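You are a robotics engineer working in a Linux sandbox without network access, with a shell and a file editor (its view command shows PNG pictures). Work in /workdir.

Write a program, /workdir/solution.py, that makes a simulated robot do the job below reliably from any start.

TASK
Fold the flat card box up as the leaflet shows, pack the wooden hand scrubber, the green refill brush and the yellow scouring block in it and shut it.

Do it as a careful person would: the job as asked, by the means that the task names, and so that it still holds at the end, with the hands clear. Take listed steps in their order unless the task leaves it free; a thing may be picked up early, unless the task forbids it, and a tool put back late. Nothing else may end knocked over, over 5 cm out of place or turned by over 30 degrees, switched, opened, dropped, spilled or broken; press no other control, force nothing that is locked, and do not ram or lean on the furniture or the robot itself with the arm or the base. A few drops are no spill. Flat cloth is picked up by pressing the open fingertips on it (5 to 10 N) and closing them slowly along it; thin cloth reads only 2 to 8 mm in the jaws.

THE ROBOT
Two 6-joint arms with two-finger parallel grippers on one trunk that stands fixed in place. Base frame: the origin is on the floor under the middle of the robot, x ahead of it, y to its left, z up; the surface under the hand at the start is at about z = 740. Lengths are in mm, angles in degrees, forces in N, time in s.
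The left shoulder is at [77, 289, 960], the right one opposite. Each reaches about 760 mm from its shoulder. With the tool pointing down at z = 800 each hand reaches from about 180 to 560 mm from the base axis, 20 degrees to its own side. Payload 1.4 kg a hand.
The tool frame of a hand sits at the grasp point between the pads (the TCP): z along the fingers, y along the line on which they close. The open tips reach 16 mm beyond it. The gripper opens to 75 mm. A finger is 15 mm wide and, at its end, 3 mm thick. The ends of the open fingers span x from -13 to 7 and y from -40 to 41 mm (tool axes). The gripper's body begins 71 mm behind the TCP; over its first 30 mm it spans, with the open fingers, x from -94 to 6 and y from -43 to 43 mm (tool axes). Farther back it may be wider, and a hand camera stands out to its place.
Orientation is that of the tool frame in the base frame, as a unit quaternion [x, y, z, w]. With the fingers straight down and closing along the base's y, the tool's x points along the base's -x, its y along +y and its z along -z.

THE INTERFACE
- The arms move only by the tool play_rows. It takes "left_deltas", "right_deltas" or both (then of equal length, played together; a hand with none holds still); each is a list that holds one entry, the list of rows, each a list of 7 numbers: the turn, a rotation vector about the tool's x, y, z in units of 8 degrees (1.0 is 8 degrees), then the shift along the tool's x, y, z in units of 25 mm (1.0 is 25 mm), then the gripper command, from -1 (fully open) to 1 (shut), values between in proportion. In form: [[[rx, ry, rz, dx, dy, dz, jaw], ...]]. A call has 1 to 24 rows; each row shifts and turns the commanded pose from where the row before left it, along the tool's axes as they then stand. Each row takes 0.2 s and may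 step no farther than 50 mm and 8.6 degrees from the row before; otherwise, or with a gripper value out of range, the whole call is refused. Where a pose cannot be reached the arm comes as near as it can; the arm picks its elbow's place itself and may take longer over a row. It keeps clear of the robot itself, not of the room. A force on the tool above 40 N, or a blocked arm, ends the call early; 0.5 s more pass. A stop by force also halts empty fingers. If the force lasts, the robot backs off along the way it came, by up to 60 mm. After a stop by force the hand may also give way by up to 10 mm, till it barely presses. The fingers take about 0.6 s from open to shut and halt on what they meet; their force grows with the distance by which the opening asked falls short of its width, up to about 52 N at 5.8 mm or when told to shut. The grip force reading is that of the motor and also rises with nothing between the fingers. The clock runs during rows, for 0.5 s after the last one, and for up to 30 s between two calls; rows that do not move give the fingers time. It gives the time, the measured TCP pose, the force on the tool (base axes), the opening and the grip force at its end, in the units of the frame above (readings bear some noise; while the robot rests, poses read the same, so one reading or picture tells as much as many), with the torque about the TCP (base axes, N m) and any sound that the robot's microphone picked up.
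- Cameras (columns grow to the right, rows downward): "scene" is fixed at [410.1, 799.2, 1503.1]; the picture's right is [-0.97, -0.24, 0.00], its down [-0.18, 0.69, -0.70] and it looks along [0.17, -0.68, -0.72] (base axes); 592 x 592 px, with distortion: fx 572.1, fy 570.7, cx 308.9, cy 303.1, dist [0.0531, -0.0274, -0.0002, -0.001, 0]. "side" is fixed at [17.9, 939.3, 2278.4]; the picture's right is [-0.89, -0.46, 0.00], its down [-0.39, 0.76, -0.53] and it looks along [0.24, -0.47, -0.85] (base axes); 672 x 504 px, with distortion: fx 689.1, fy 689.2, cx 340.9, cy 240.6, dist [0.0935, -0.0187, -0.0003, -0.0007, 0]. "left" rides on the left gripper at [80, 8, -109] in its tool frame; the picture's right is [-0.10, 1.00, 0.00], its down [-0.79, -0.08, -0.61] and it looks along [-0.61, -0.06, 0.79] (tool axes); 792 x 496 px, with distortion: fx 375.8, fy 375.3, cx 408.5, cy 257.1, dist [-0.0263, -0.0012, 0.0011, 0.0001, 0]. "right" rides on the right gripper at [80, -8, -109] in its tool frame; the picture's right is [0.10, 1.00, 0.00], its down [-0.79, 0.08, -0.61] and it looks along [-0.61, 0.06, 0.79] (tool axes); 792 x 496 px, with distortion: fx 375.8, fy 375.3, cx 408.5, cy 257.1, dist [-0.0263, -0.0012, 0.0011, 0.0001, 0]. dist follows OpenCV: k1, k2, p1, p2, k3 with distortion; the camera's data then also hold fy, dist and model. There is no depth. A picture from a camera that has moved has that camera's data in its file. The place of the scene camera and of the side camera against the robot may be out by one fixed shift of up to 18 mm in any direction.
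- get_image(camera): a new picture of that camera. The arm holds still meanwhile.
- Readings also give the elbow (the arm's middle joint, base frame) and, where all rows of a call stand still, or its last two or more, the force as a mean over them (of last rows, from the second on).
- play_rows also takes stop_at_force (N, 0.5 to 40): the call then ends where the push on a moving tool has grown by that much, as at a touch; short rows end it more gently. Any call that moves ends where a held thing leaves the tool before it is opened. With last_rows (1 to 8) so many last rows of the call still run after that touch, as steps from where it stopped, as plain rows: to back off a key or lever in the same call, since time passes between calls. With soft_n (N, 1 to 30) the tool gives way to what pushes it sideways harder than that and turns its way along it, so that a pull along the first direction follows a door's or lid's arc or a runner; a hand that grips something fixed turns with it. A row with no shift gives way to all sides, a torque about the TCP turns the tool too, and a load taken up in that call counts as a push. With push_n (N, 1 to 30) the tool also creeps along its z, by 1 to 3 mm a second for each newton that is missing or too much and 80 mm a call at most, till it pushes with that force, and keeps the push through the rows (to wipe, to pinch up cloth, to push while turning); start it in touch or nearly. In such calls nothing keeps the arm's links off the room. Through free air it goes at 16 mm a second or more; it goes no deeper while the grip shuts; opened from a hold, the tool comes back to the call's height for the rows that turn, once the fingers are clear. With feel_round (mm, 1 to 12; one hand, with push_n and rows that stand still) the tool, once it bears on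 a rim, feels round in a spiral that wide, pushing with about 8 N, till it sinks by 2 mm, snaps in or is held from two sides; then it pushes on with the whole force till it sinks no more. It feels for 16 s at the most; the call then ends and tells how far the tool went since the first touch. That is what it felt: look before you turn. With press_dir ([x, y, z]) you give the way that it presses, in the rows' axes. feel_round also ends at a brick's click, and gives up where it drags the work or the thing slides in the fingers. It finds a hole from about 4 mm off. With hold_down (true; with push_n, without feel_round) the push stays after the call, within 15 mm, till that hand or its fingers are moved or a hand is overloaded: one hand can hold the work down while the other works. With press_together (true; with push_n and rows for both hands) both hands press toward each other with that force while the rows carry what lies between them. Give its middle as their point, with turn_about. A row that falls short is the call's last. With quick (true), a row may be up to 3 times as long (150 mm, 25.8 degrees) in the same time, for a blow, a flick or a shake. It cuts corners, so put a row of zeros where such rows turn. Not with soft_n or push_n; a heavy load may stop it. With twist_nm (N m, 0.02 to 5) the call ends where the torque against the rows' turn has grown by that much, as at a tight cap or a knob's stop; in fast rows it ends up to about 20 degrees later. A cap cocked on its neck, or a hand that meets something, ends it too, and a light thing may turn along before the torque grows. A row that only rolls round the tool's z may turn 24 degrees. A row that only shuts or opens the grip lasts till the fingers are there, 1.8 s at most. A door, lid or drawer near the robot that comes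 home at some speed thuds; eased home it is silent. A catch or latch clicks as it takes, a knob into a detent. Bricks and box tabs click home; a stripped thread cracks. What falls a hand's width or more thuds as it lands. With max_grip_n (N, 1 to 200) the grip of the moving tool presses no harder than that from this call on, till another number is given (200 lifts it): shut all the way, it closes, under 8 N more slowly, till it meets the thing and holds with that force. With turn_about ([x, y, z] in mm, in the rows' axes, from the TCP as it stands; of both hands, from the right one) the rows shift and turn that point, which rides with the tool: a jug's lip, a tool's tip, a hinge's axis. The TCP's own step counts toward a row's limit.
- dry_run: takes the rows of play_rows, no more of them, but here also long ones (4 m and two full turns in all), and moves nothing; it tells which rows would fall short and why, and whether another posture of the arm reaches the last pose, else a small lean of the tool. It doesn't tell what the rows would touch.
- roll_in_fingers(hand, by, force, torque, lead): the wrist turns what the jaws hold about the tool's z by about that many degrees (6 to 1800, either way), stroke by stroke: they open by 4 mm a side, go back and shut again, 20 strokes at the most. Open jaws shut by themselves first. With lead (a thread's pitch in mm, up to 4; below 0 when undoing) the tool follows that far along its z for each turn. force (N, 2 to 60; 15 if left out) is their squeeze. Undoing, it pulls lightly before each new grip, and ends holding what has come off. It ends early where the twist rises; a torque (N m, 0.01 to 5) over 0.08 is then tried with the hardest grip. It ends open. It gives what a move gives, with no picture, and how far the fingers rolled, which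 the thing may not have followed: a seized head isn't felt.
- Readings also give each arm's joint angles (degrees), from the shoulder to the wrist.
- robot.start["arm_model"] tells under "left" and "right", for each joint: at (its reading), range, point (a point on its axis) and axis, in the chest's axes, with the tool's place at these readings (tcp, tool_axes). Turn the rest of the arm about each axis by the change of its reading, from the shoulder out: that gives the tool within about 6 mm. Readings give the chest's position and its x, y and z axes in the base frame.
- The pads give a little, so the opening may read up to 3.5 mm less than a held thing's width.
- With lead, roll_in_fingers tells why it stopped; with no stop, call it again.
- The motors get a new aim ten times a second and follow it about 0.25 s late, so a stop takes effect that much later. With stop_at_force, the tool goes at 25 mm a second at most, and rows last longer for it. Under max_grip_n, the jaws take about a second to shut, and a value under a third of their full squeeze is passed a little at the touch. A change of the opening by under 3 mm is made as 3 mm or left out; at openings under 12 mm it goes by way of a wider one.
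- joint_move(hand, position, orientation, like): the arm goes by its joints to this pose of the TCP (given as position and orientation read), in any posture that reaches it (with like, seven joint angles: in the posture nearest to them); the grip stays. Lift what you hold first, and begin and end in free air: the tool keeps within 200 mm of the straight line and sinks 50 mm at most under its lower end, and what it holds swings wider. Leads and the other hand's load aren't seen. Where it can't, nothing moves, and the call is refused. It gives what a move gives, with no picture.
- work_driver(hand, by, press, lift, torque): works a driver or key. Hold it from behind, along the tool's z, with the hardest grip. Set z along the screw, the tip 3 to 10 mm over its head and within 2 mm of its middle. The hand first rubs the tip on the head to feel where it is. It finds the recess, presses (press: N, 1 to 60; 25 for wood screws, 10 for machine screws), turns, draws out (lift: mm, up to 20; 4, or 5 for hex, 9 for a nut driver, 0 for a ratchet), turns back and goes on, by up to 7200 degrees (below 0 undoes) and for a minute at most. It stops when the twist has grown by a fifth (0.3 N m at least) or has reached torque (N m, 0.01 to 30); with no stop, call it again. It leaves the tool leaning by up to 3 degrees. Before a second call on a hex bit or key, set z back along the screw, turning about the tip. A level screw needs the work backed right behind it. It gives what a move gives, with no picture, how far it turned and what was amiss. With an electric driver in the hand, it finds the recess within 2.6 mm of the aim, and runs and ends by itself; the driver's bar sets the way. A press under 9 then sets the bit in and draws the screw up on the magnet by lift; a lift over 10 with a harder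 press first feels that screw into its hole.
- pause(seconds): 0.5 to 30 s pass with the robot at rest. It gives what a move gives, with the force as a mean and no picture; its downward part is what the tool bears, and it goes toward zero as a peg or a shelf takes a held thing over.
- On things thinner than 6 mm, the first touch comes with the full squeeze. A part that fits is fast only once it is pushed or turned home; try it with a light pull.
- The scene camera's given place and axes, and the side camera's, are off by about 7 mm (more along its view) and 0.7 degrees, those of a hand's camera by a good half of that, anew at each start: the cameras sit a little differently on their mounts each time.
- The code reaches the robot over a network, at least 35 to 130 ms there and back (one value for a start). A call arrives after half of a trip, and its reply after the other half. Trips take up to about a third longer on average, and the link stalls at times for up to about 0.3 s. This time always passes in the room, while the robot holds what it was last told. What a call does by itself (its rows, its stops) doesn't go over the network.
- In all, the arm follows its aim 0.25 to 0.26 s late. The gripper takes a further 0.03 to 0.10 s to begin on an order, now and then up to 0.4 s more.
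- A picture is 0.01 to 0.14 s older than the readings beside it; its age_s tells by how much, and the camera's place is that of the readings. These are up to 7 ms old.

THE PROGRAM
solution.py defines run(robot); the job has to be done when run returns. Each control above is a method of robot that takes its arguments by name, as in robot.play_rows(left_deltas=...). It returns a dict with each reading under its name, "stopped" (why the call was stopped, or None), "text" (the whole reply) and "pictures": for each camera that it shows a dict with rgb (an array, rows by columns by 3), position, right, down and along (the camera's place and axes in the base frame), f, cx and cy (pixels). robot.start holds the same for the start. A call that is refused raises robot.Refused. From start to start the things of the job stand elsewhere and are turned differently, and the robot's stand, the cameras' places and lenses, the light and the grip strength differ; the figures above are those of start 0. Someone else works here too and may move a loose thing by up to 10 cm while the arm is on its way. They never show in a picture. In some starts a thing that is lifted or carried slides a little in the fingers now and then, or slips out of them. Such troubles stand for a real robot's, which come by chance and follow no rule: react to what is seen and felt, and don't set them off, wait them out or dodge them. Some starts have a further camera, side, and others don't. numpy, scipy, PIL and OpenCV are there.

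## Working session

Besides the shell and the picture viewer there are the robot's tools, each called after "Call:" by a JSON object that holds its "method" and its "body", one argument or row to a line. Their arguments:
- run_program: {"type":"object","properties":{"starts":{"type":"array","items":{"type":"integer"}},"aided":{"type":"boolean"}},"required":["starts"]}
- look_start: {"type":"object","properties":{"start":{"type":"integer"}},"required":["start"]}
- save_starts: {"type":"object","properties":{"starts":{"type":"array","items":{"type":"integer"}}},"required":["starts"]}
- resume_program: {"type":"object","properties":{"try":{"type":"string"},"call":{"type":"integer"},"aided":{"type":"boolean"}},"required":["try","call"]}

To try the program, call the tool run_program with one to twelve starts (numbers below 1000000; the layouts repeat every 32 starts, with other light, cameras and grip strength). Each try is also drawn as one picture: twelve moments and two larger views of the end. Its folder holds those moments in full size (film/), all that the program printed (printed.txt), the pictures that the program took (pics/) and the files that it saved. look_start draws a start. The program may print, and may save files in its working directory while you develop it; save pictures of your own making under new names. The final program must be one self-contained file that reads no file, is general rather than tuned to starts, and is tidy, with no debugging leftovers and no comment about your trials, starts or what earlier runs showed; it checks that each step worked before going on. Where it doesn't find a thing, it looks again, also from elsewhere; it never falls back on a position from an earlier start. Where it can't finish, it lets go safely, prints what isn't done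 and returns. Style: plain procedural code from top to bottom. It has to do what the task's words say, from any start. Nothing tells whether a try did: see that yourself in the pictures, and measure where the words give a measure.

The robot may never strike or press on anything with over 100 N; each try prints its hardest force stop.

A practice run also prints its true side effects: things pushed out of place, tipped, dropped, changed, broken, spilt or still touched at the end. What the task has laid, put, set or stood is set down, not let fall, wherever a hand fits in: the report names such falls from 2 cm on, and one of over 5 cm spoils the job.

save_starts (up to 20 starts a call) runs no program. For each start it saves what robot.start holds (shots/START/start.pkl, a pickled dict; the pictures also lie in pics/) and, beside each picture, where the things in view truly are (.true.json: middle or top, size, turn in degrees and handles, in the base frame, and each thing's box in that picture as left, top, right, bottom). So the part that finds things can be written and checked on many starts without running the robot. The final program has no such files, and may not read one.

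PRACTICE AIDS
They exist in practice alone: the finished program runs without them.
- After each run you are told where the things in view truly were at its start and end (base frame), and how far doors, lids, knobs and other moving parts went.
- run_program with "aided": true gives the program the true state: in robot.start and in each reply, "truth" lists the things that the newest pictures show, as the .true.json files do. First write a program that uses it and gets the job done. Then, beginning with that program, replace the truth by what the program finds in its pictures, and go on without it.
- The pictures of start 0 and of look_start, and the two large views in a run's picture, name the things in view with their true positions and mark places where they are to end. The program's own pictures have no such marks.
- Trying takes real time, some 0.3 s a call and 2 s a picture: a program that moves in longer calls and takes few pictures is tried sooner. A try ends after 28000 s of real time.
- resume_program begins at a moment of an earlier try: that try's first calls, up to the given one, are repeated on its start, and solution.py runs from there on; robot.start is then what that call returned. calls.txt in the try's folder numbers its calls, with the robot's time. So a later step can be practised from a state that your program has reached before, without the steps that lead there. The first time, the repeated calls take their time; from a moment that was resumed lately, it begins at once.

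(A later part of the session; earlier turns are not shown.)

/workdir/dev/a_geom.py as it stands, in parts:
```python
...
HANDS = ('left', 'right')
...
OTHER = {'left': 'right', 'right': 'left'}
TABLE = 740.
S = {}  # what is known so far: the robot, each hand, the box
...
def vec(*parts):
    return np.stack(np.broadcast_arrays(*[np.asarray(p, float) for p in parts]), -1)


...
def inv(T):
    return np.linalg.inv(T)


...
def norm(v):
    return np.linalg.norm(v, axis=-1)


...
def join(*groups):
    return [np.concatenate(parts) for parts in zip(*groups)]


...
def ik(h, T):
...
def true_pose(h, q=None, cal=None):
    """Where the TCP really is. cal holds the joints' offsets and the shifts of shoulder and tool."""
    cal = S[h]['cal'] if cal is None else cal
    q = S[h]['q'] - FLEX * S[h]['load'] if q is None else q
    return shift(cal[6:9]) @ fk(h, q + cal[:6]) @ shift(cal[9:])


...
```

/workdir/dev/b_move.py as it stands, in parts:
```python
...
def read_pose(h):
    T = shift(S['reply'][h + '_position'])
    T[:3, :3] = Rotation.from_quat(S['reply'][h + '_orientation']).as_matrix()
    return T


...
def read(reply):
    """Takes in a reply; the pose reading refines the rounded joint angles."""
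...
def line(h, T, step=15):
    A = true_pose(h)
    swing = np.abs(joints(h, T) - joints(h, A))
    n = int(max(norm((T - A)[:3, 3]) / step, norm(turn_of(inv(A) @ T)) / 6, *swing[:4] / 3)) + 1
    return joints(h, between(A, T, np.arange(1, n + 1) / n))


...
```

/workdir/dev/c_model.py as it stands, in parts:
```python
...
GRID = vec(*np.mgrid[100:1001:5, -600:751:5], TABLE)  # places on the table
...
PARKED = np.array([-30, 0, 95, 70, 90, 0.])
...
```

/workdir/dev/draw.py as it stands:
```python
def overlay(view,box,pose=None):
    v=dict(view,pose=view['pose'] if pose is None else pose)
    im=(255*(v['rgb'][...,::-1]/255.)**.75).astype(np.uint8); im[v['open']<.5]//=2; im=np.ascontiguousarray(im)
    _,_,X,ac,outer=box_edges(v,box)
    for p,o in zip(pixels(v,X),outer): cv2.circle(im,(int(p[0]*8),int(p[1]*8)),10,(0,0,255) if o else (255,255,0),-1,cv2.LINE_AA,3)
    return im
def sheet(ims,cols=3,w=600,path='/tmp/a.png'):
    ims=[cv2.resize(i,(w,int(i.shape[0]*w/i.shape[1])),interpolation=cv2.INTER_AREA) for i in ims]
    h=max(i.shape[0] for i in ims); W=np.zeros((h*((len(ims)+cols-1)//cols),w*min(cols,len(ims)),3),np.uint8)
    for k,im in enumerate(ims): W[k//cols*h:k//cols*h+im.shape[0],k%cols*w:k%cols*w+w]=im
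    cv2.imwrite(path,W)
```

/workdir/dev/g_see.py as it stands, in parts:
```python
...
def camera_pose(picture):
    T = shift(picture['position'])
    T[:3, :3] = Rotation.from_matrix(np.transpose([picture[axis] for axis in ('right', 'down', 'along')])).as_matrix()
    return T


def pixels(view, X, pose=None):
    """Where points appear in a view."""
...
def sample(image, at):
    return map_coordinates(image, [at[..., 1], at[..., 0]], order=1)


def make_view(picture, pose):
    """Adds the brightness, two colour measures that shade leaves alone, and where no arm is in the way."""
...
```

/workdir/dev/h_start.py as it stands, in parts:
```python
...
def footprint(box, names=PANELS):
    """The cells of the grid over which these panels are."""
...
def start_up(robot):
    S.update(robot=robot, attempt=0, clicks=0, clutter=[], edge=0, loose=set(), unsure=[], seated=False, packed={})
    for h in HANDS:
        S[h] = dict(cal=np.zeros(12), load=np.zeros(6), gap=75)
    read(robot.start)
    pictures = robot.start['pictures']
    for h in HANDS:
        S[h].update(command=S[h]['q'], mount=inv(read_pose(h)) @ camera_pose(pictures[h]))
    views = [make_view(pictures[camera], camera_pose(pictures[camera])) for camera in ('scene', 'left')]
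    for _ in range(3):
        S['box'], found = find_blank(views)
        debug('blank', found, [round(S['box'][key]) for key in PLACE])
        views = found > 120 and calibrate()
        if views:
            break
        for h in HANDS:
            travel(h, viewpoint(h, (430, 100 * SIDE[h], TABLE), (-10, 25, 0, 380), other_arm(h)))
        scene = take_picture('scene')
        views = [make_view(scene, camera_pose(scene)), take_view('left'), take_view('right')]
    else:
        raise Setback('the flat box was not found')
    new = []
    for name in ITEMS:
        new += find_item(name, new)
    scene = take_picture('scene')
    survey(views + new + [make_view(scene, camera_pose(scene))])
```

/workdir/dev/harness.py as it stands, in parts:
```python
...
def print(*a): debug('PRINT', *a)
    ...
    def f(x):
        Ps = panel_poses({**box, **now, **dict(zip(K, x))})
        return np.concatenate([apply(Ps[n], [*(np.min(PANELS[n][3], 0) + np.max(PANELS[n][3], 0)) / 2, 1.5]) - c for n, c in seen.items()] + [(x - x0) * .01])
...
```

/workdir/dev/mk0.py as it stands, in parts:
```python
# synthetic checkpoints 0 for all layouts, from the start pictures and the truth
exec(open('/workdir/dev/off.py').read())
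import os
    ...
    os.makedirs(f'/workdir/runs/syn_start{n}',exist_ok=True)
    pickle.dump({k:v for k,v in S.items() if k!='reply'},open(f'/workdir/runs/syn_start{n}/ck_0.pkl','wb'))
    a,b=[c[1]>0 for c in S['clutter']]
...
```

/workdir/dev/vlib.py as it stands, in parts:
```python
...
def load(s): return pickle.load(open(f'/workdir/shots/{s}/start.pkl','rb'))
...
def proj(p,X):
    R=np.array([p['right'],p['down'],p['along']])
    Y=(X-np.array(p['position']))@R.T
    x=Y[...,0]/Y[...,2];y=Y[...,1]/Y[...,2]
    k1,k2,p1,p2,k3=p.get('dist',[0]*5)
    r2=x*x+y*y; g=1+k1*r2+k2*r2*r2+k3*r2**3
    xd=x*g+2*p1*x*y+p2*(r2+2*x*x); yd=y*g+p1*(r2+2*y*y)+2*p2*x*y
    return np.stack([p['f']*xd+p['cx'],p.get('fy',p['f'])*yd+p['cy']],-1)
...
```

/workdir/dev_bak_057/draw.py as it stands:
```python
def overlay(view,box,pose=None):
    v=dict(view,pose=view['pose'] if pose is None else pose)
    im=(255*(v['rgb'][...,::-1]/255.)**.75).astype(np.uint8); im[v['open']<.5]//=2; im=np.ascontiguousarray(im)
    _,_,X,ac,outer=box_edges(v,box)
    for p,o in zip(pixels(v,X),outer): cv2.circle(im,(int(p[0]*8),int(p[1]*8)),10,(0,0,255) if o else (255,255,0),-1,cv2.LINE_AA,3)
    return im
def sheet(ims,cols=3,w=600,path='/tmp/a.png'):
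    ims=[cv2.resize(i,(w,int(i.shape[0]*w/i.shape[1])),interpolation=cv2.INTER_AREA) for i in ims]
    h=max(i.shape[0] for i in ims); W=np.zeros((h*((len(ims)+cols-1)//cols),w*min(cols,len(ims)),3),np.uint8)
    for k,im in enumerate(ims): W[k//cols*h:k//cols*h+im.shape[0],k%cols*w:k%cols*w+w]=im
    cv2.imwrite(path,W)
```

```bash
cd /workdir/runs/057_start5; ls pics | head -50 | tr '\n' ' '; head -30 log.txt | cut -c1-160; cd /workdir/dev; python3 - <<'E'
import cv2,glob,numpy as np
exec(open('draw.py').read())
fs=sorted(glob.glob('/workdir/runs/057_start5/pics/*.png'))
fs=[f for f in fs if int(f.split('/')[-1].split('_')[0])<400][:24]
print(fs[-8:])
ims=[cv2.imread(f) for f in fs[4:22]]
sheet(ims,5,330)
E
```

```text
000_left.json 000_left.png 000_right.json 000_right.png 000_scene.json 000_scene.png 000_side.json 000_side.png 004_left.json 004_left.png 007_left.json 007_left.png 010_left.json 010_left.png 015_right.json 015_right.png 018_right.json 018_right.png 022_right.json 022_right.png 025_right.json 025_right.png 029_right.json 029_right.png 033_right.json 033_right.png 036_right.json 036_right.png 041_left.json 041_left.png 045_left.json 045_left.png 049_left.json 049_left.png 052_left.json 052_left.png 054_right.json 054_right.png 057_right.json 057_right.png 058_scene.json 058_scene.png 062_right.json 062_right.png 073_left.json 073_left.png 085_left.json 085_left.png 120_left.json 120_left.png blank 268 [468, 165, -68]
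  cal view left 119 131 [1.6 0.7 0.6 0.2 0.3 0.1] mount 1.0
  cal view left 19 44 [7.2 6.2 4.5 2.1 1.9 0.9] mount 1.0
  cal view left 51 64 [1.3 0.7 0.5 0.3 0.5 0.1] mount 0.97
  cal view right 134 136 [1.2 1.5 1.1 0.3 0.2 0.2] mount 0.97
  cal view right 57 79 [ 2.   2.6 10.8  0.9  1.2  0.1] mount 1.0
  cal view right 68 70 [1.4 1.2 3.6 0.5 0.6 0.3] mount 0.78
  cal view right 114 120 [1.  0.4 0.6 0.1 0.2 0.1] mount 0.87
  cal view right 89 95 [1.8 1.  1.2 0.3 0.4 0.1] mount 0.93
  cal view right 104 112 [0.8 0.3 0.5 0.1 0.1 0.1] mount 0.88
  cal view right 107 127 [1.1 0.5 0.7 0.1 0.2 0.1] mount 0.97
  cal view left 91 98 [1.1 1.2 1.8 0.3 0.3 0.1] mount 0.98
  cal view left 65 78 [1.1 1.2 0.8 0.4 0.3 0.1] mount 0.95
  cal view left 87 102 [0.8 0.6 0.6 0.1 0.2 0.1] mount 1.0
  cal view left 81 95 [1.7 0.6 0.8 0.2 0.3 0.1] mount 0.82
cal [-0.  -0.1  0.2  2.   1.7 -1.2  8.  -2.7 -1.2 -0.7 -0.9  1.1] [ 0.1 -0.1  0.1 -1.1  1.9 -0.  -8.   2.7 -2.4  0.3  1.5  0.7] 13 [1.  1.6 1.1 1.1 1.8 1.7 1.3 
spot yellow scouring block 0 0
spot yellow scouring block 0.97 [519.3 -58.3]
spot green refill brush 0.67 [510.6 -66.6]
spot green refill brush 0.91 [ 588.7 -110. ]
spot wooden hand scrubber 0.96 [ 645. -170.]
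CHECKPOINT 0 112.9 real 129 cpu 19
== left side 151 left [ 8.   0.   0.5 -0.3 38.1] -0.5
  #1 glance right 100/114 at 456 173 -70 err [-3.6  5.  -0.1]
    holds tip [ 14.7 -41.9   6.2] F [ 5. -1. 28.]
  #2 glance left 73/86 at 457 172 -70 err [-1.9  3.5  0.2]
    table tip [-155.1    0.9   -1.7] F [ 1. -1. 10.]
    bears tip [-148.2   -1.6   -0.9] F [-12.  -3.   3.]
    pried err [-1.9  3.   0.1] LS=15 tip [-166.4   -2.6   33.7] F [ 1.  5. -1.]
    table tip [-155.6    1.4    0.8] F [-2. -1.  9.]
['/workdir/runs/057_start5/pics/049_left.png', '/workdir/runs/057_start5/pics/052_left.png', '/workdir/runs/057_start5/pics/054_right.png', '/workdir/runs/057_start5/pics/057_right.png', '/workdir/runs/057_start5/pics/058_scene.png', '/workdir/runs/057_start5/pics/062_right.png', '/workdir/runs/057_start5/pics/073_left.png', '/workdir/runs/057_start5/pics/085_left.png']
```

View /tmp/a.png

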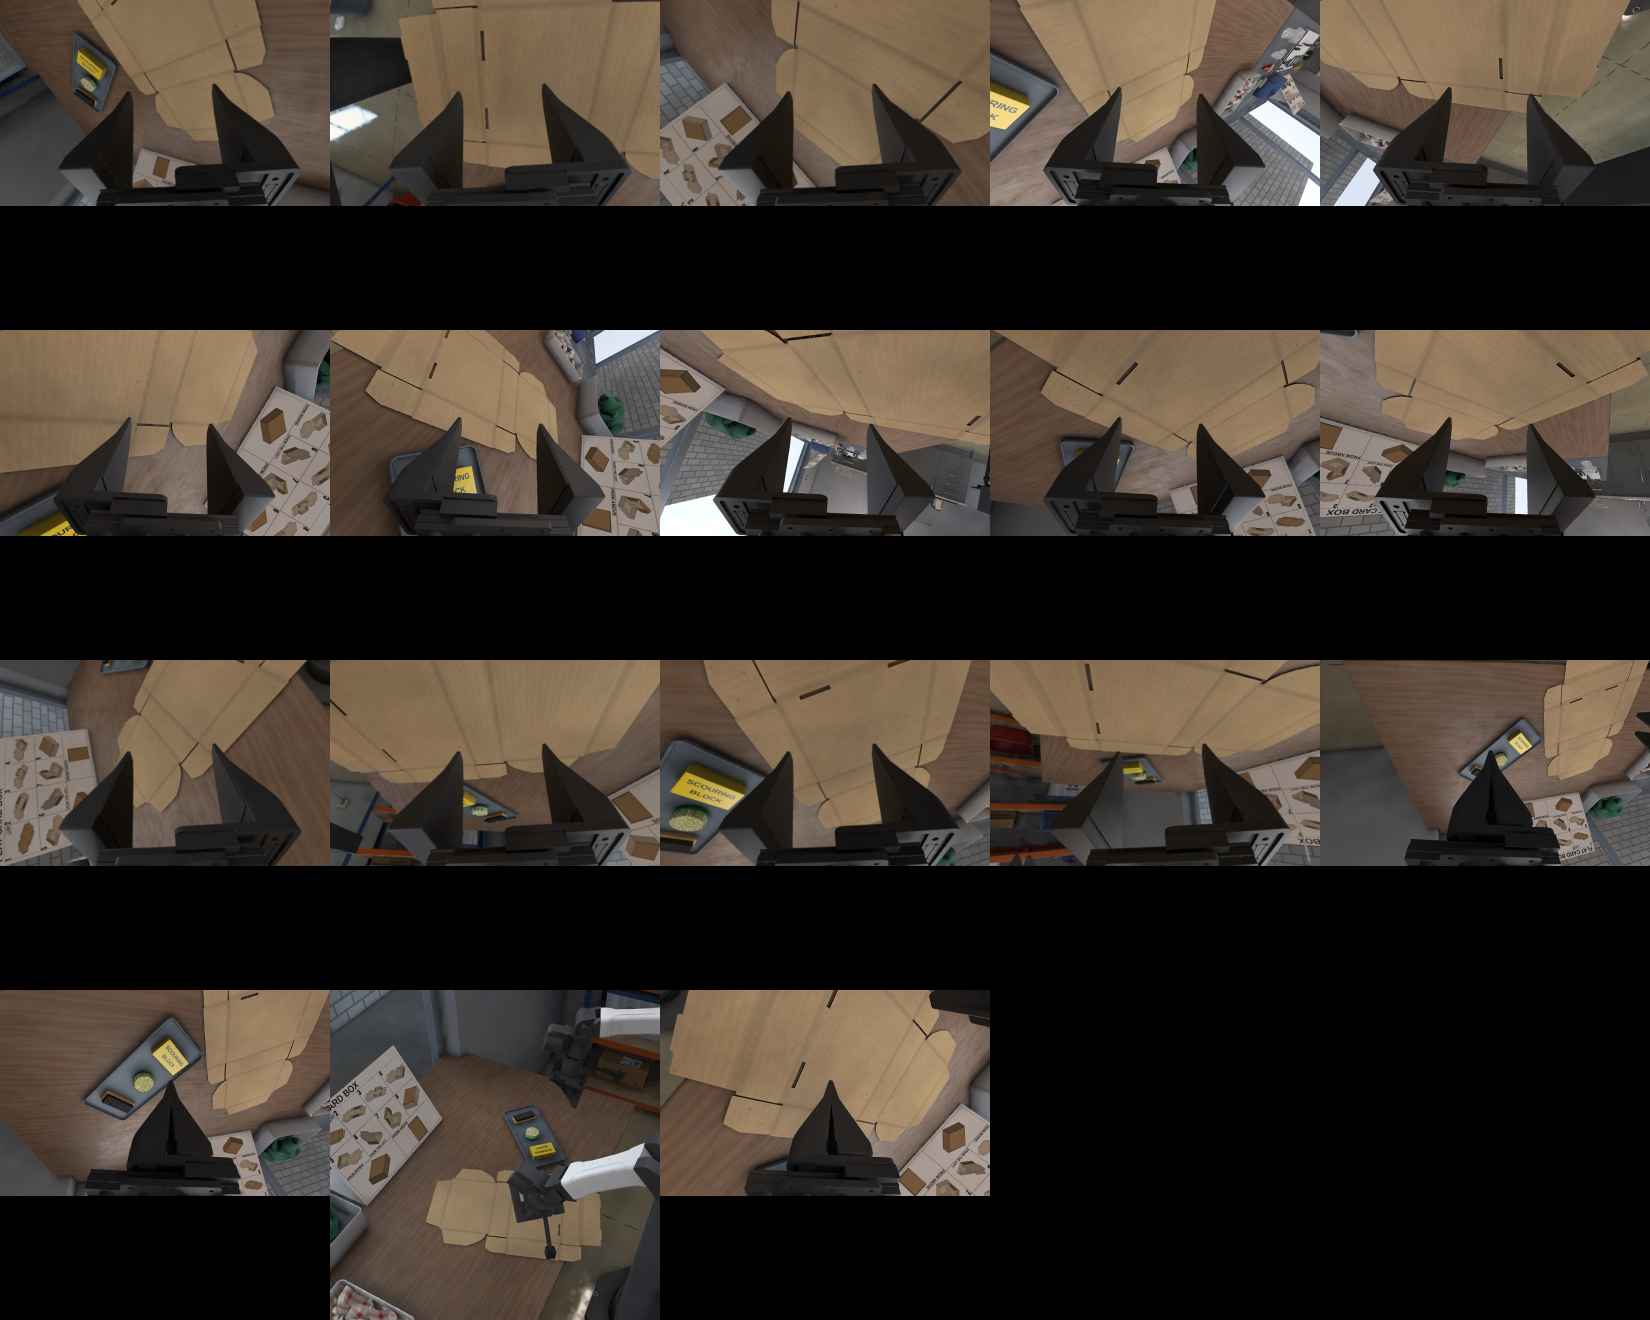

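```bash
cd /workdir/dev; cat off.py vlib.py; python3 - <<'E'
import json,glob
T=json.load(open(glob.glob('/workdir/shots/5/pics/*scene.true.json')[0]))
for t in (T if isinstance(T,list) else T.get('things',T)):
    if 'flat card box ' not in str(t.get('name')): print({k:v for k,v in t.items() if k!='box'})
E
```

```text
import pickle,sys,time,builtins
debug=lambda *a,**k:builtins.print(*a,**k)
show=debug_reply=debug_views=debug_box=checkpoint=lambda *a,**k:None
exec(''.join(open('/workdir/dev/'+f).read() for f in open('/workdir/dev/parts.txt').read().split()+['draw.py']))
np.set_printoptions(suppress=True,precision=1,linewidth=200)
for h in HANDS: S[h]=dict(cal=np.zeros(12),q=np.array([-30,0,95,70,90,0.]),gap=0,load=np.zeros(6))
S.update(attempt=0,clutter=[],edge=0,clicks=0,loose=set(),unsure=[],reply={h+'_finger_gap':0 for h in HANDS})
FLAT={n:0. for n in PANELS if n!='base'}
S['box']=dict(x=400.,y=105.,yaw=-95.,tip=0.,**FLAT)
TRAY={**{n:90. for n in PANELS if 'side' in n or 'ear' in n},'front wall':90,'wall top':85,'inner wall':94}
import json,glob,pickle,numpy as np,cv2
def load(s): return pickle.load(open(f'/workdir/shots/{s}/start.pkl','rb'))
def truth(s):
    T={}
    for f in glob.glob(f'/workdir/shots/{s}/pics/*.true.json'):
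        for t in json.load(open(f))['things']: T[t['name']]=t
    return T
def boxpose(T):
    b=T['flat card box']; c=np.array(b['centre'][:2])
    P=[np.array(T['flat card box '+n][k][:2])-c for n in ['front wall','wall top','inner wall','back wall','lid','lid flap'] if 'flat card box '+n in T for k in ('pivot','centre')]
    u=np.linalg.svd(np.array(P))[2][0]
    y0=np.radians(b['yaw']); ey=np.array([-np.sin(y0),np.cos(y0)])
    if u@ey<0:u=-u
    return c[0],c[1],np.arctan2(-u[0],u[1])
def proj(p,X):
    R=np.array([p['right'],p['down'],p['along']])
    Y=(X-np.array(p['position']))@R.T
    x=Y[...,0]/Y[...,2];y=Y[...,1]/Y[...,2]
    k1,k2,p1,p2,k3=p.get('dist',[0]*5)
    r2=x*x+y*y; g=1+k1*r2+k2*r2*r2+k3*r2**3
    xd=x*g+2*p1*x*y+p2*(r2+2*x*x); yd=y*g+p1*(r2+2*y*y)+2*p2*x*y
    return np.stack([p['f']*xd+p['cx'],p.get('fy',p['f'])*yd+p['cy']],-1)
def rect(p,pose,xr=(-180,180),yr=(-220,350),k=2,z=743):
    xs=np.arange(xr[0],xr[1],1/k); ys=np.arange(yr[1],yr[0],-1/k)
    X,Y=np.meshgrid(xs,ys); c,s=np.cos(pose[2]),np.sin(pose[2])
    W=np.stack([pose[0]+c*X-s*Y,pose[1]+s*X+c*Y,np.full_like(X,z)],-1)
    uv=proj(p,W).astype(np.float32)
    return cv2.remap(p['rgb'],uv[...,0],uv[...,1],cv2.INTER_CUBIC)
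{'name': 'flat card box', 'centre': [459.0, 168.0, 741.0], 'size': [193.0, 153.0, 3.0], 'yaw': -70.0, 'tilt': 0, 'foot_top_z': [740.0, 743.0]}
{'name': 'wooden hand scrubber', 'centre': [657.0, -171.0, 754.0], 'size': [80.0, 32.0, 20.0], 'yaw': 50.0, 'tilt': 0, 'foot_top_z': [744.0, 764.0]}
{'name': 'green refill brush', 'centre': [598.0, -110.0, 754.0], 'size': [49.0, 49.0, 20.0], 'yaw': -134.0, 'tilt': 0, 'foot_top_z': [744.0, 764.0]}
{'name': 'yellow scouring block', 'centre': [535.0, -53.0, 754.0], 'size': [75.0, 45.0, 20.0], 'yaw': 43.0, 'tilt': 0, 'foot_top_z': [744.0, 764.0]}
```

```bash
cd /workdir/dev; cat > t1.py <<'E'
exec(open('/workdir/dev/off.py').read())
from vlib import *
ims=[]
for n in range(32):
    st=load(n); p=st['pictures']['scene']
    X=vec(*np.mgrid[900:50:-3,600:-500:-3],740)
    uv=proj(p,X).astype(np.float32); im=cv2.remap(p['rgb'],uv[...,0],uv[...,1],cv2.INTER_LINEAR)[...,::-1]
    im=np.ascontiguousarray((255*(im/255.)**.7).astype(np.uint8))
    e=pickle.load(open(f'/workdir/runs/syn_start{n}/ck_0.pkl','rb'))['edge']
    cv2.line(im,(0,int((900-e)/3)),(40,int((900-e)/3)),(0,255,0),2);cv2.line(im,(326,int((900-e)/3)),(366,int((900-e)/3)),(0,255,0),2)
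    cv2.putText(im,'%d e%d'%(n,e),(4,18),0,.6,(0,255,255),2); ims.append(im)
sheet(ims[:16],4,400); sheet(ims[16:],4,400,'/tmp/b.png')
E
OPENBLAS_NUM_THREADS=1 python3 t1.py
```

```text
(no output)
```

View /tmp/a.png

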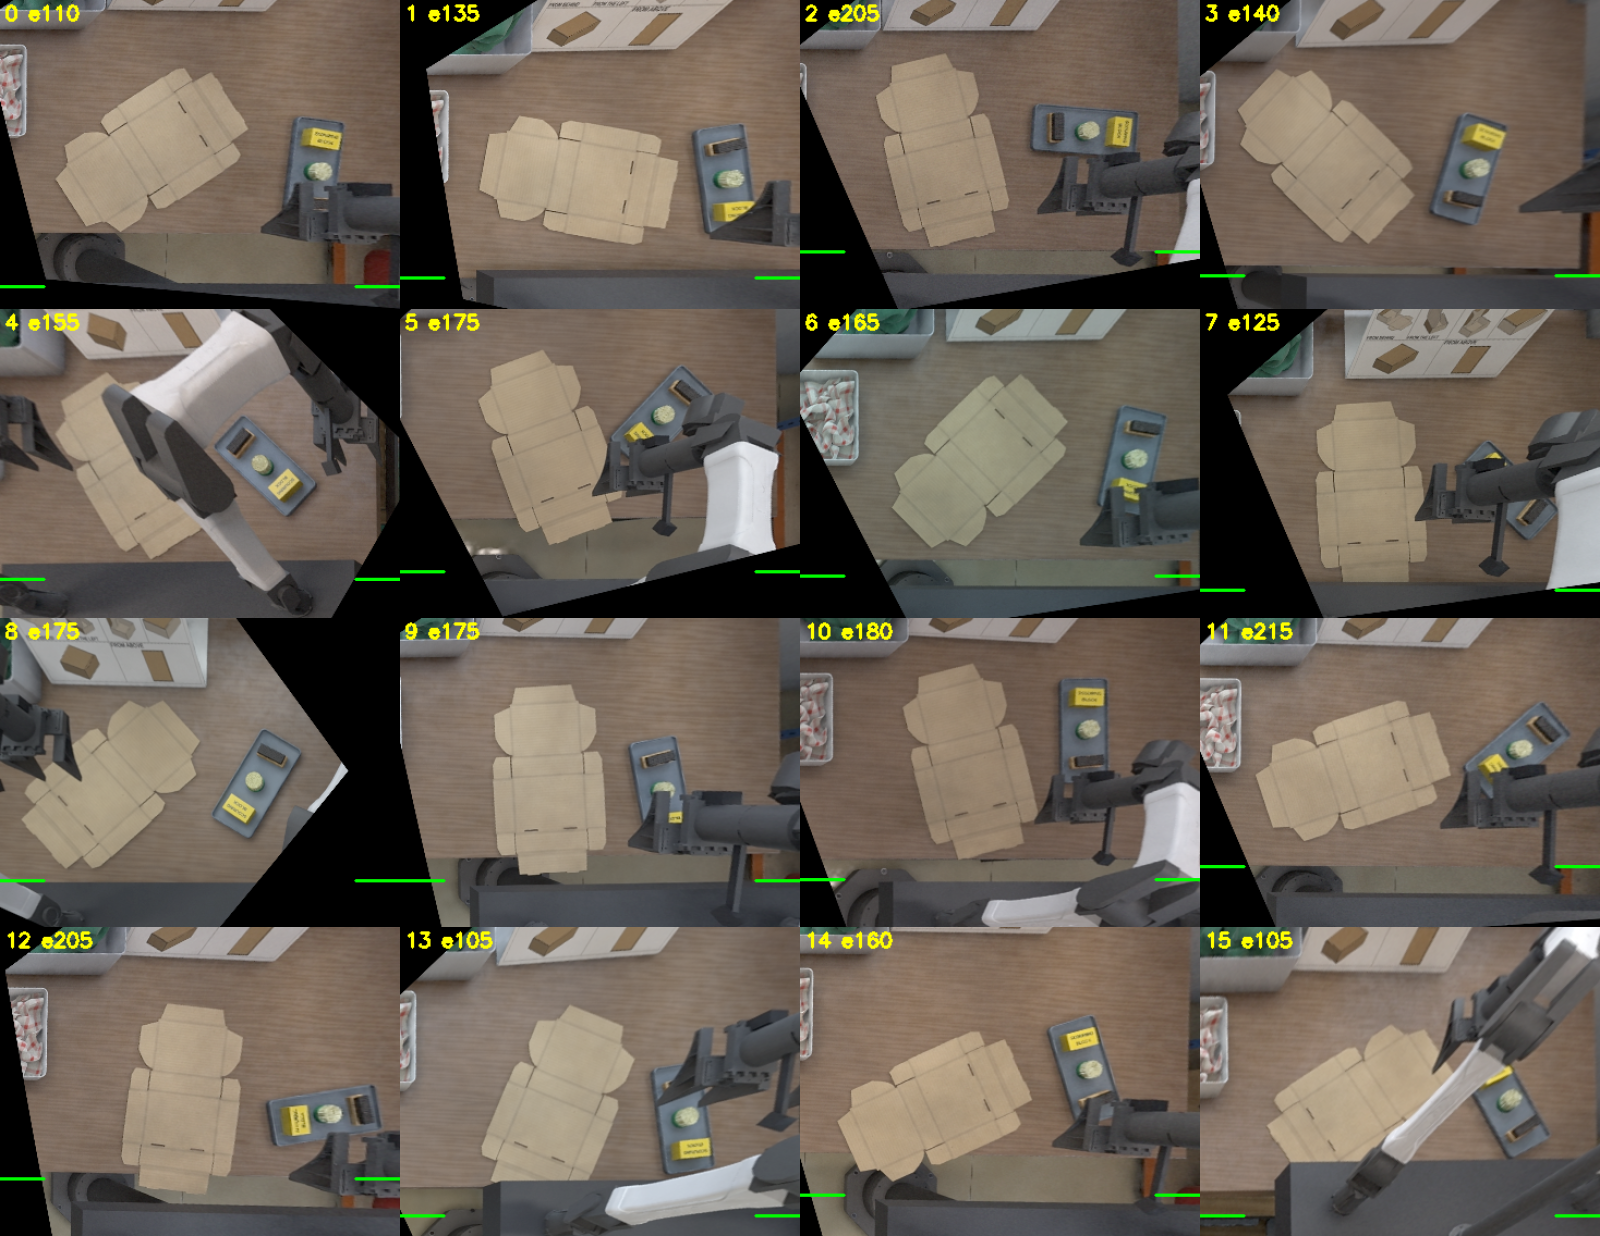

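View /tmp/b.png

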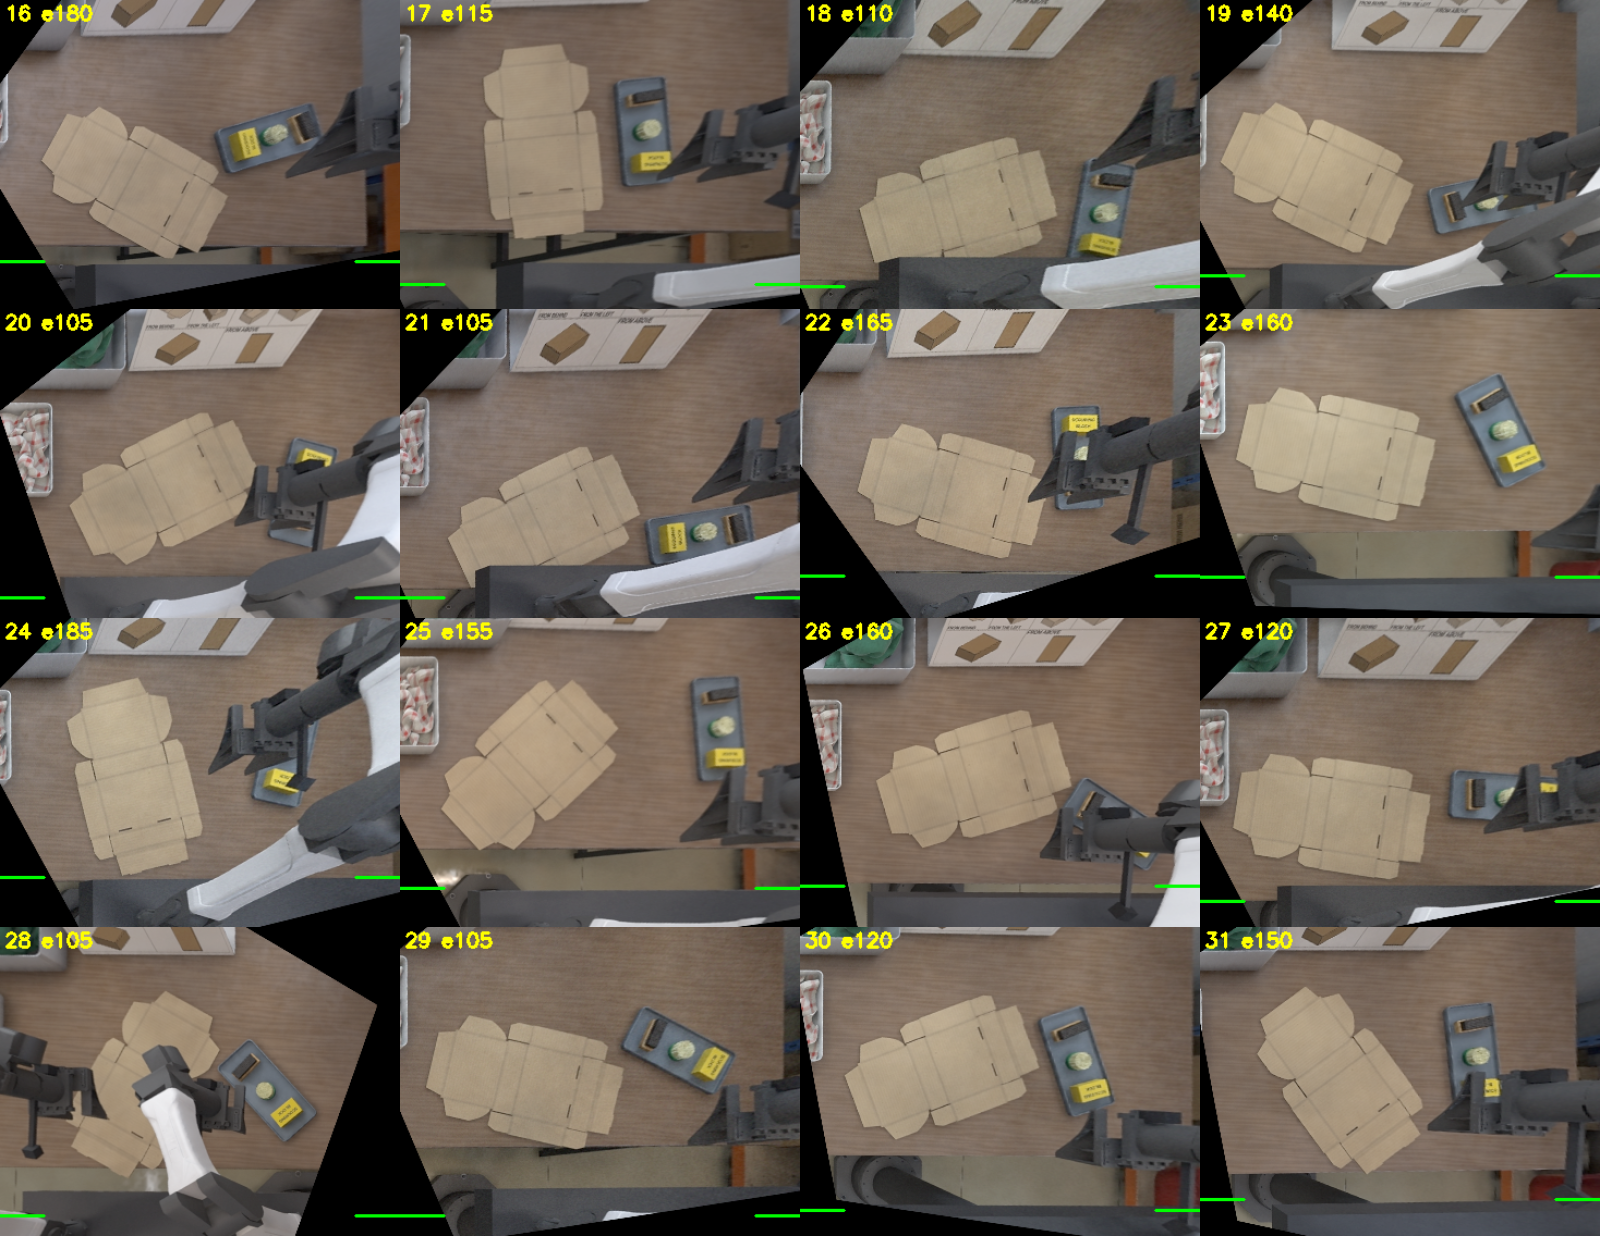

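```bash
cd /workdir/dev
cat > realviews.py <<'E'
# real_views(run): the calibrated views of a run's start-up, rebuilt from its pictures
import json,glob,os
def real_views(run):
    d='/workdir/runs/'+run; S.update(pickle.load(open(d+'/ck_0.pkl','rb'))); S['reply']={h+'_finger_gap':75 for h in HANDS}
    st=pickle.load(open('/workdir/shots/%d/start.pkl'%(int(run.split('start')[1])%32),'rb'))
    fs=sorted(glob.glob(d+'/pics/*.json'),key=lambda f:int(os.path.basename(f).split('_')[0])); out=[]
    for f in fs:
        if 'true' in f or '/000_' in f: continue
        p=json.load(open(f)); p['rgb']=cv2.imread(f[:-4]+'png')[...,::-1]; h=f[:-5].split('_')[-1]
        if h=='scene': out.append(make_view(p,camera_pose(p))); break
        read(st); nominal=inv(read_pose(h))@camera_pose(st['pictures'][h])
        S[h]['q']=ik(h,camera_pose(p)@inv(nominal)); S[OTHER[h]]['q']=PARKED if len(out)<14 else keep[OTHER[h]]
        keep=dict(globals().get('KEEP',{})); keep[h]=S[h]['q']; globals()['KEEP']=keep
        out.append(make_view(p,true_pose(h)@S[h]['mount']))
    return out
E
cat > t2.py <<'E'
exec(open('/workdir/dev/off.py').read()); exec(open('/workdir/dev/realviews.py').read())
np.set_printoptions(precision=0,linewidth=250)
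for run in sys.argv[1:]:
    V=real_views(run); print(run,'      ',GRID[2:58:2,0,0])
    near=distance_transform_edt(~footprint(S['box']))*5
    for i,view in enumerate(V):
        at=pixels(view,GRID); warm=sample(view['warm'],at)
        shown=(sample(view['open'], at) > .99) & (sample(view['light'], at) > 3.5) & (norm(GRID - view['pose'][:3, 3]) < 2.7 * (view['pose'][2, 3] - TABLE))&(near>15)&(np.abs(GRID[...,1]-50)<400)
        ring=shown&(near<70)&(GRID[...,0]>330)
        if ring.sum()<100: continue
        lv=np.percentile(warm[ring],70)
        print('%2d %.2f'%(i,lv),' '*12,' '.join('%4.0f'%(100*(np.median(w[s])-lv)) if s.sum()>20 else '   .' for w,s in zip(warm[2:58:2],shown[2:58:2])))
E
ls ../runs | tail -20 | tr '\n' ' '; python3 -c "
import json;print(json.load(open('/workdir/runs/057_start5/pics/004_left.json')))"; OPENBLAS_NUM_THREADS=1 python3 t2.py 057_start5 057_start0 057_start1
```

```text
syn_start2 syn_start20 syn_start21 syn_start22 syn_start23 syn_start24 syn_start25 syn_start26 syn_start27 syn_start28 syn_start29 syn_start3 syn_start30 syn_start31 syn_start4 syn_start5 syn_start6 syn_start7 syn_start8 syn_start9 {'position': [401.8, 333.3, 1010.5], 'right': [0.1815, 0.886, -0.4268], 'down': [0.7415, 0.1617, 0.6511], 'along': [0.6459, -0.4347, -0.6277], 'f': 375.8, 'cx': 408.5, 'cy': 257.1, 'fy': 375.3, 'dist': [-0.0263, -0.0012, 0.0011, 0.0001, 0], 'model': 'radial', 'age_s': 0.044}
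057_start5        [110. 120. 130. 140. 150. 160. 170. 180. 190. 200. 210. 220. 230. 240. 250. 260. 270. 280. 290. 300. 310. 320. 330. 340. 350. 360. 370. 380.]
 0 0.19                 .    .    .    .    .    .    .    .    .    .    .    .    .    .    .    .    .    .    .    .    .    .    .    .    .    6    5    6
 1 0.21               -21  -22  -21  -21  -21  -21  -20  -19  -19  -18  -17  -17  -16  -16  -15  -15  -15    .    .    .    .    .    .    .    .    .    .    .
 2 0.16                 .    .    .    .    .    .    .    .    .    .    .    .    .    .    .    .    .    .    .    .    .    .    .    .    .    .    .    .
 3 0.21                 .    .    .    .    .    .    .    .    .    .    .    .    .    .    .    .    .    .    .    .    .    .    .    .    .    .    .    .
 4 0.21               -19  -19  -19  -17  -17  -17  -17  -16  -16  -16  -15  -15  -15  -14  -15  -14  -14  -14  -13  -13  -13  -13   -1   -1   -0   -1    0   -0
 5 0.15                 .    .    .    .    .    .    .    .    .    .    .    .    .    .    .    .    .    .    .    .    .    .    .    .    .    .    .    .
 6 0.22                 .    .    .    .    .    .    .    .    .    .    .    .    .    .    .    .    .    .    .    .    .    .    .    .    .    .    .    .
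 8 0.22                 .    .    .    .    .    .    .    .    .    .    .    .    .    .    .    .    .    .    .    .    .    .    .    .    .    .    .    .
 9 0.21                 .    .    .    .    .    .    .    .    .    .    .    .    .    .    .    .    .  -13  -13  -13  -13    .    .    .    .    .    .    .
10 0.22                 .    .    .    .    .    .    .    .    .    .    .    .    .    .    .    .    .    .    .    .    .    .    .    .    .    1    2    2
11 0.21                 .    .    .    .    .    .    .    .    .    .    .    .    .    .    .    .    .    .    .    .    .    .    .    .    .    .    .    .
12 0.22                 .    .    .    .    .    .    .    .    .    .    .    .    .    .    .    .    .    .    .    .    .    .    .    .    .    .    .    .
13 0.24                 .    .    .    .    .    .    .    .    .    .    .    .    .    .    .    .    .    .    .    .    .    .    .    .    .    .    .    .
14 0.21                 .    .    .    .    .    .    .    .    .    .    .    .    .    .    .    .    .    .    .    .    .    1    1    1    0    0    0   -1
15 0.21                 .    .    .    .    .    .    .    .    .    .    .    .    .    .    .    .    .    .    .    .    .    .    .    .    .    .    .    .
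16 0.20               -22  -22  -22  -22  -22  -15  -13  -13  -14  -14  -14  -14  -13  -13  -12  -12  -12  -11  -10  -10  -10  -10   -2    0    1    0    1    0
057_start0        [110. 120. 130. 140. 150. 160. 170. 180. 190. 200. 210. 220. 230. 240. 250. 260. 270. 280. 290. 300. 310. 320. 330. 340. 350. 360. 370. 380.]
 0 0.22                 .    .    .    .    .    .    .    .    .    .    .    .    .    .    .    .    .    .    .    .    .    .    .    .    .  -16   -8   -1
 1 0.22                 .    .  -20  -22  -22  -21  -22  -20  -20  -20  -19  -19  -18  -18  -18  -17   -9   -0    0   -0    0   -0    0   -0   -1    .    .    .
 2 0.10                 .    .    .    .    .    .    .    .    .    .    .    .    .    .    .    .    .    .    .    .    .    .    .    .    .    .    .    .
 3 0.18                 .    .    .    .    .    .    .    .    .    .    .    .    .    .    .    .    .    .    .    .    .    .    .    .    .    .    .    .
 4 0.21                 .    .    .    .    .    .  -19    .    .    .    .    .    .    .  -18  -17  -16    1    1    1    2    2    2    .    .    .    .    .
 5 0.10                 .    .    .    .    .    .    .    .    .    .    .    .    .    .    .    .    .    .    .    .    .    .    .    .    .    .    .    .
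 6 0.23                 .    .    .    .    .    .    .    .    .    .    .    .    .    .    .    .    .    .    .    .    .    1    1    0   -0   -0   -0   -0
 8 0.11                 .    .    .    .    .    .    .    .    .    .    .    .    .    .    .    .    .    .    .    .    .    .    .    .    .    .    .    .
10 0.19                 .    .    .    .    .    .    .    .    .    .    .    .    .    .    .    .    .    .    .    .    .    .    .    .    .    .    .    .
11 0.20                 .    .    .    .    .    .    .  -24  -17  -15  -15  -14  -14  -13  -13  -13   -0   -0   -0   -1   -1    0   -0    0    0    1    .    .
12 0.17                 .    .    .    .    .    .    .    .    .    .    .    .    .    .    .    .    .    .    .    .    .    .    .    .    .    .    .    .
13 0.23                 .    .    .    .    .    .    .    .    .    .    .    .    .    .    .    .    .    0   -0    0    0    0    1    0    0    0    0   -1
14 0.20                 .    .    .    .    .    .    .    .    .    .    .    .    .    .   -9    2    3    3    2    3    2    3    1    1    0   -0   -1   -2
15 0.22               -24  -17  -13  -13  -12  -12  -12  -12  -12  -12  -12  -11  -12  -12  -12   -5   -2   -2   -2   -2   -2   -1   -2   -7    .    .    .    .
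057_start1        [110. 120. 130. 140. 150. 160. 170. 180. 190. 200. 210. 220. 230. 240. 250. 260. 270. 280. 290. 300. 310. 320. 330. 340. 350. 360. 370. 380.]
 0 0.21                 .    .    .    .    .    .    .    .    .    1    2    1    1    0  -29  -27  -10   -8   -8   -8   -8  -12  -32  -32  -31  -32  -23  -23
 1 0.19               -14   -2   -1   -1   -1   -1   -1   -1   -1   -1    .    .    .    .    .    .    .    .    .    .    .    .    .    .    .    .    .    .
 2 0.12                 .    .    .    .    .    .    .    .    .    .    .    .    .    .    .    .    .    .    .    .    .    .    .    .    .    .    .    .
 3 0.18                 .    .    .    .    .    .    .    .    .    .    .    .   -1   -1   -1   -0    0    .    .    .    .    .    .    .    .    .    .    .
 4 0.10                -8   -6    5    5    6    6    9   10    8    8    8    .    .    .    .    .    .    .    .    .    .    .    .    .    .    .    .    .
 5 0.09                 .    .    .    .    .    .    .    .    .    .    .    .    .    .    .    .    .    .    .    .    .    .    .    .    .    .    .    .
 6 0.17                 .    .    .    .    .    .    .    .    .    .    .    .    .    .    .    .    .    .    .    .    .    .    .    .    .    .    .    .
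 7 0.15                 .    .    .    .    .    .    .    .    .    .    .    .    .    .    .    .    .    .    .    .    .    .    .    .    .    .    .    .
 8 0.16                 .    .    .    .    .    .    .    .    .    .    .    .    .    .    .    .    .    .    .    .    .    .    .    .    .    .    .    .
 9 0.07                 .    .    .    .    .    8   11   11   10   10    9    9    9   10   10   11    .    .    .    .    .    .    .    .    .    .    .    .
10 0.21                 .    .    .    .    .    .    .    .    .    .    .   -2   -1   -1   -1    .    .    .    .    .    .    .    .    .    .    .    .    .
11 0.21                 .    .    .    .    .   -2   -1   -2   -3   -2    .    .    .    .    .    .    .    .    .    .    .    .    .    .    .    .    .    .
12 0.18                 .    .    .    .    .    .    .    .    .    .    .    .    .    .    .    .    .    .    .    .    .    .    .    .    .    .    .    .
13 0.11                 .    .    .    6    6    6    7    9    8    9    9    .    .    .    .    .    .    .    .    .    .    .    .    .    .    .    .    .
14 0.16                 .    .    .    .    .    .    .    .    .    .    .    .    .    .    .    .    .    .    .    .   -5   -5  -27  -28  -27  -28  -18  -17
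15 0.18                 .    .    .    .    .    .    .    .    .    .    .    .    .    .    .    .    .    .    0   -7   -7   -7  -29  -29  -27  -30  -19  -19
16 0.17                 .    .    .    .    .    .    .    .    1    1    1    1    2    1  -16  -26  -21   -4   -7   -6   -6   -7  -26  -29  -29  -28  -20  -23
17 0.18                 .    .    .    .    .    .    .    .    .    .    .    .    .    .    .    .    .    .    .    .    .    .    .    .    .    .  -20  -19
18 0.22               -23  -23  -23  -15  -15   -5   -3   -4   -3   -3   -2   -2   -3   -3   -2   -2   -1    .    .    .    .    .    .    .    .    .    .    .
```

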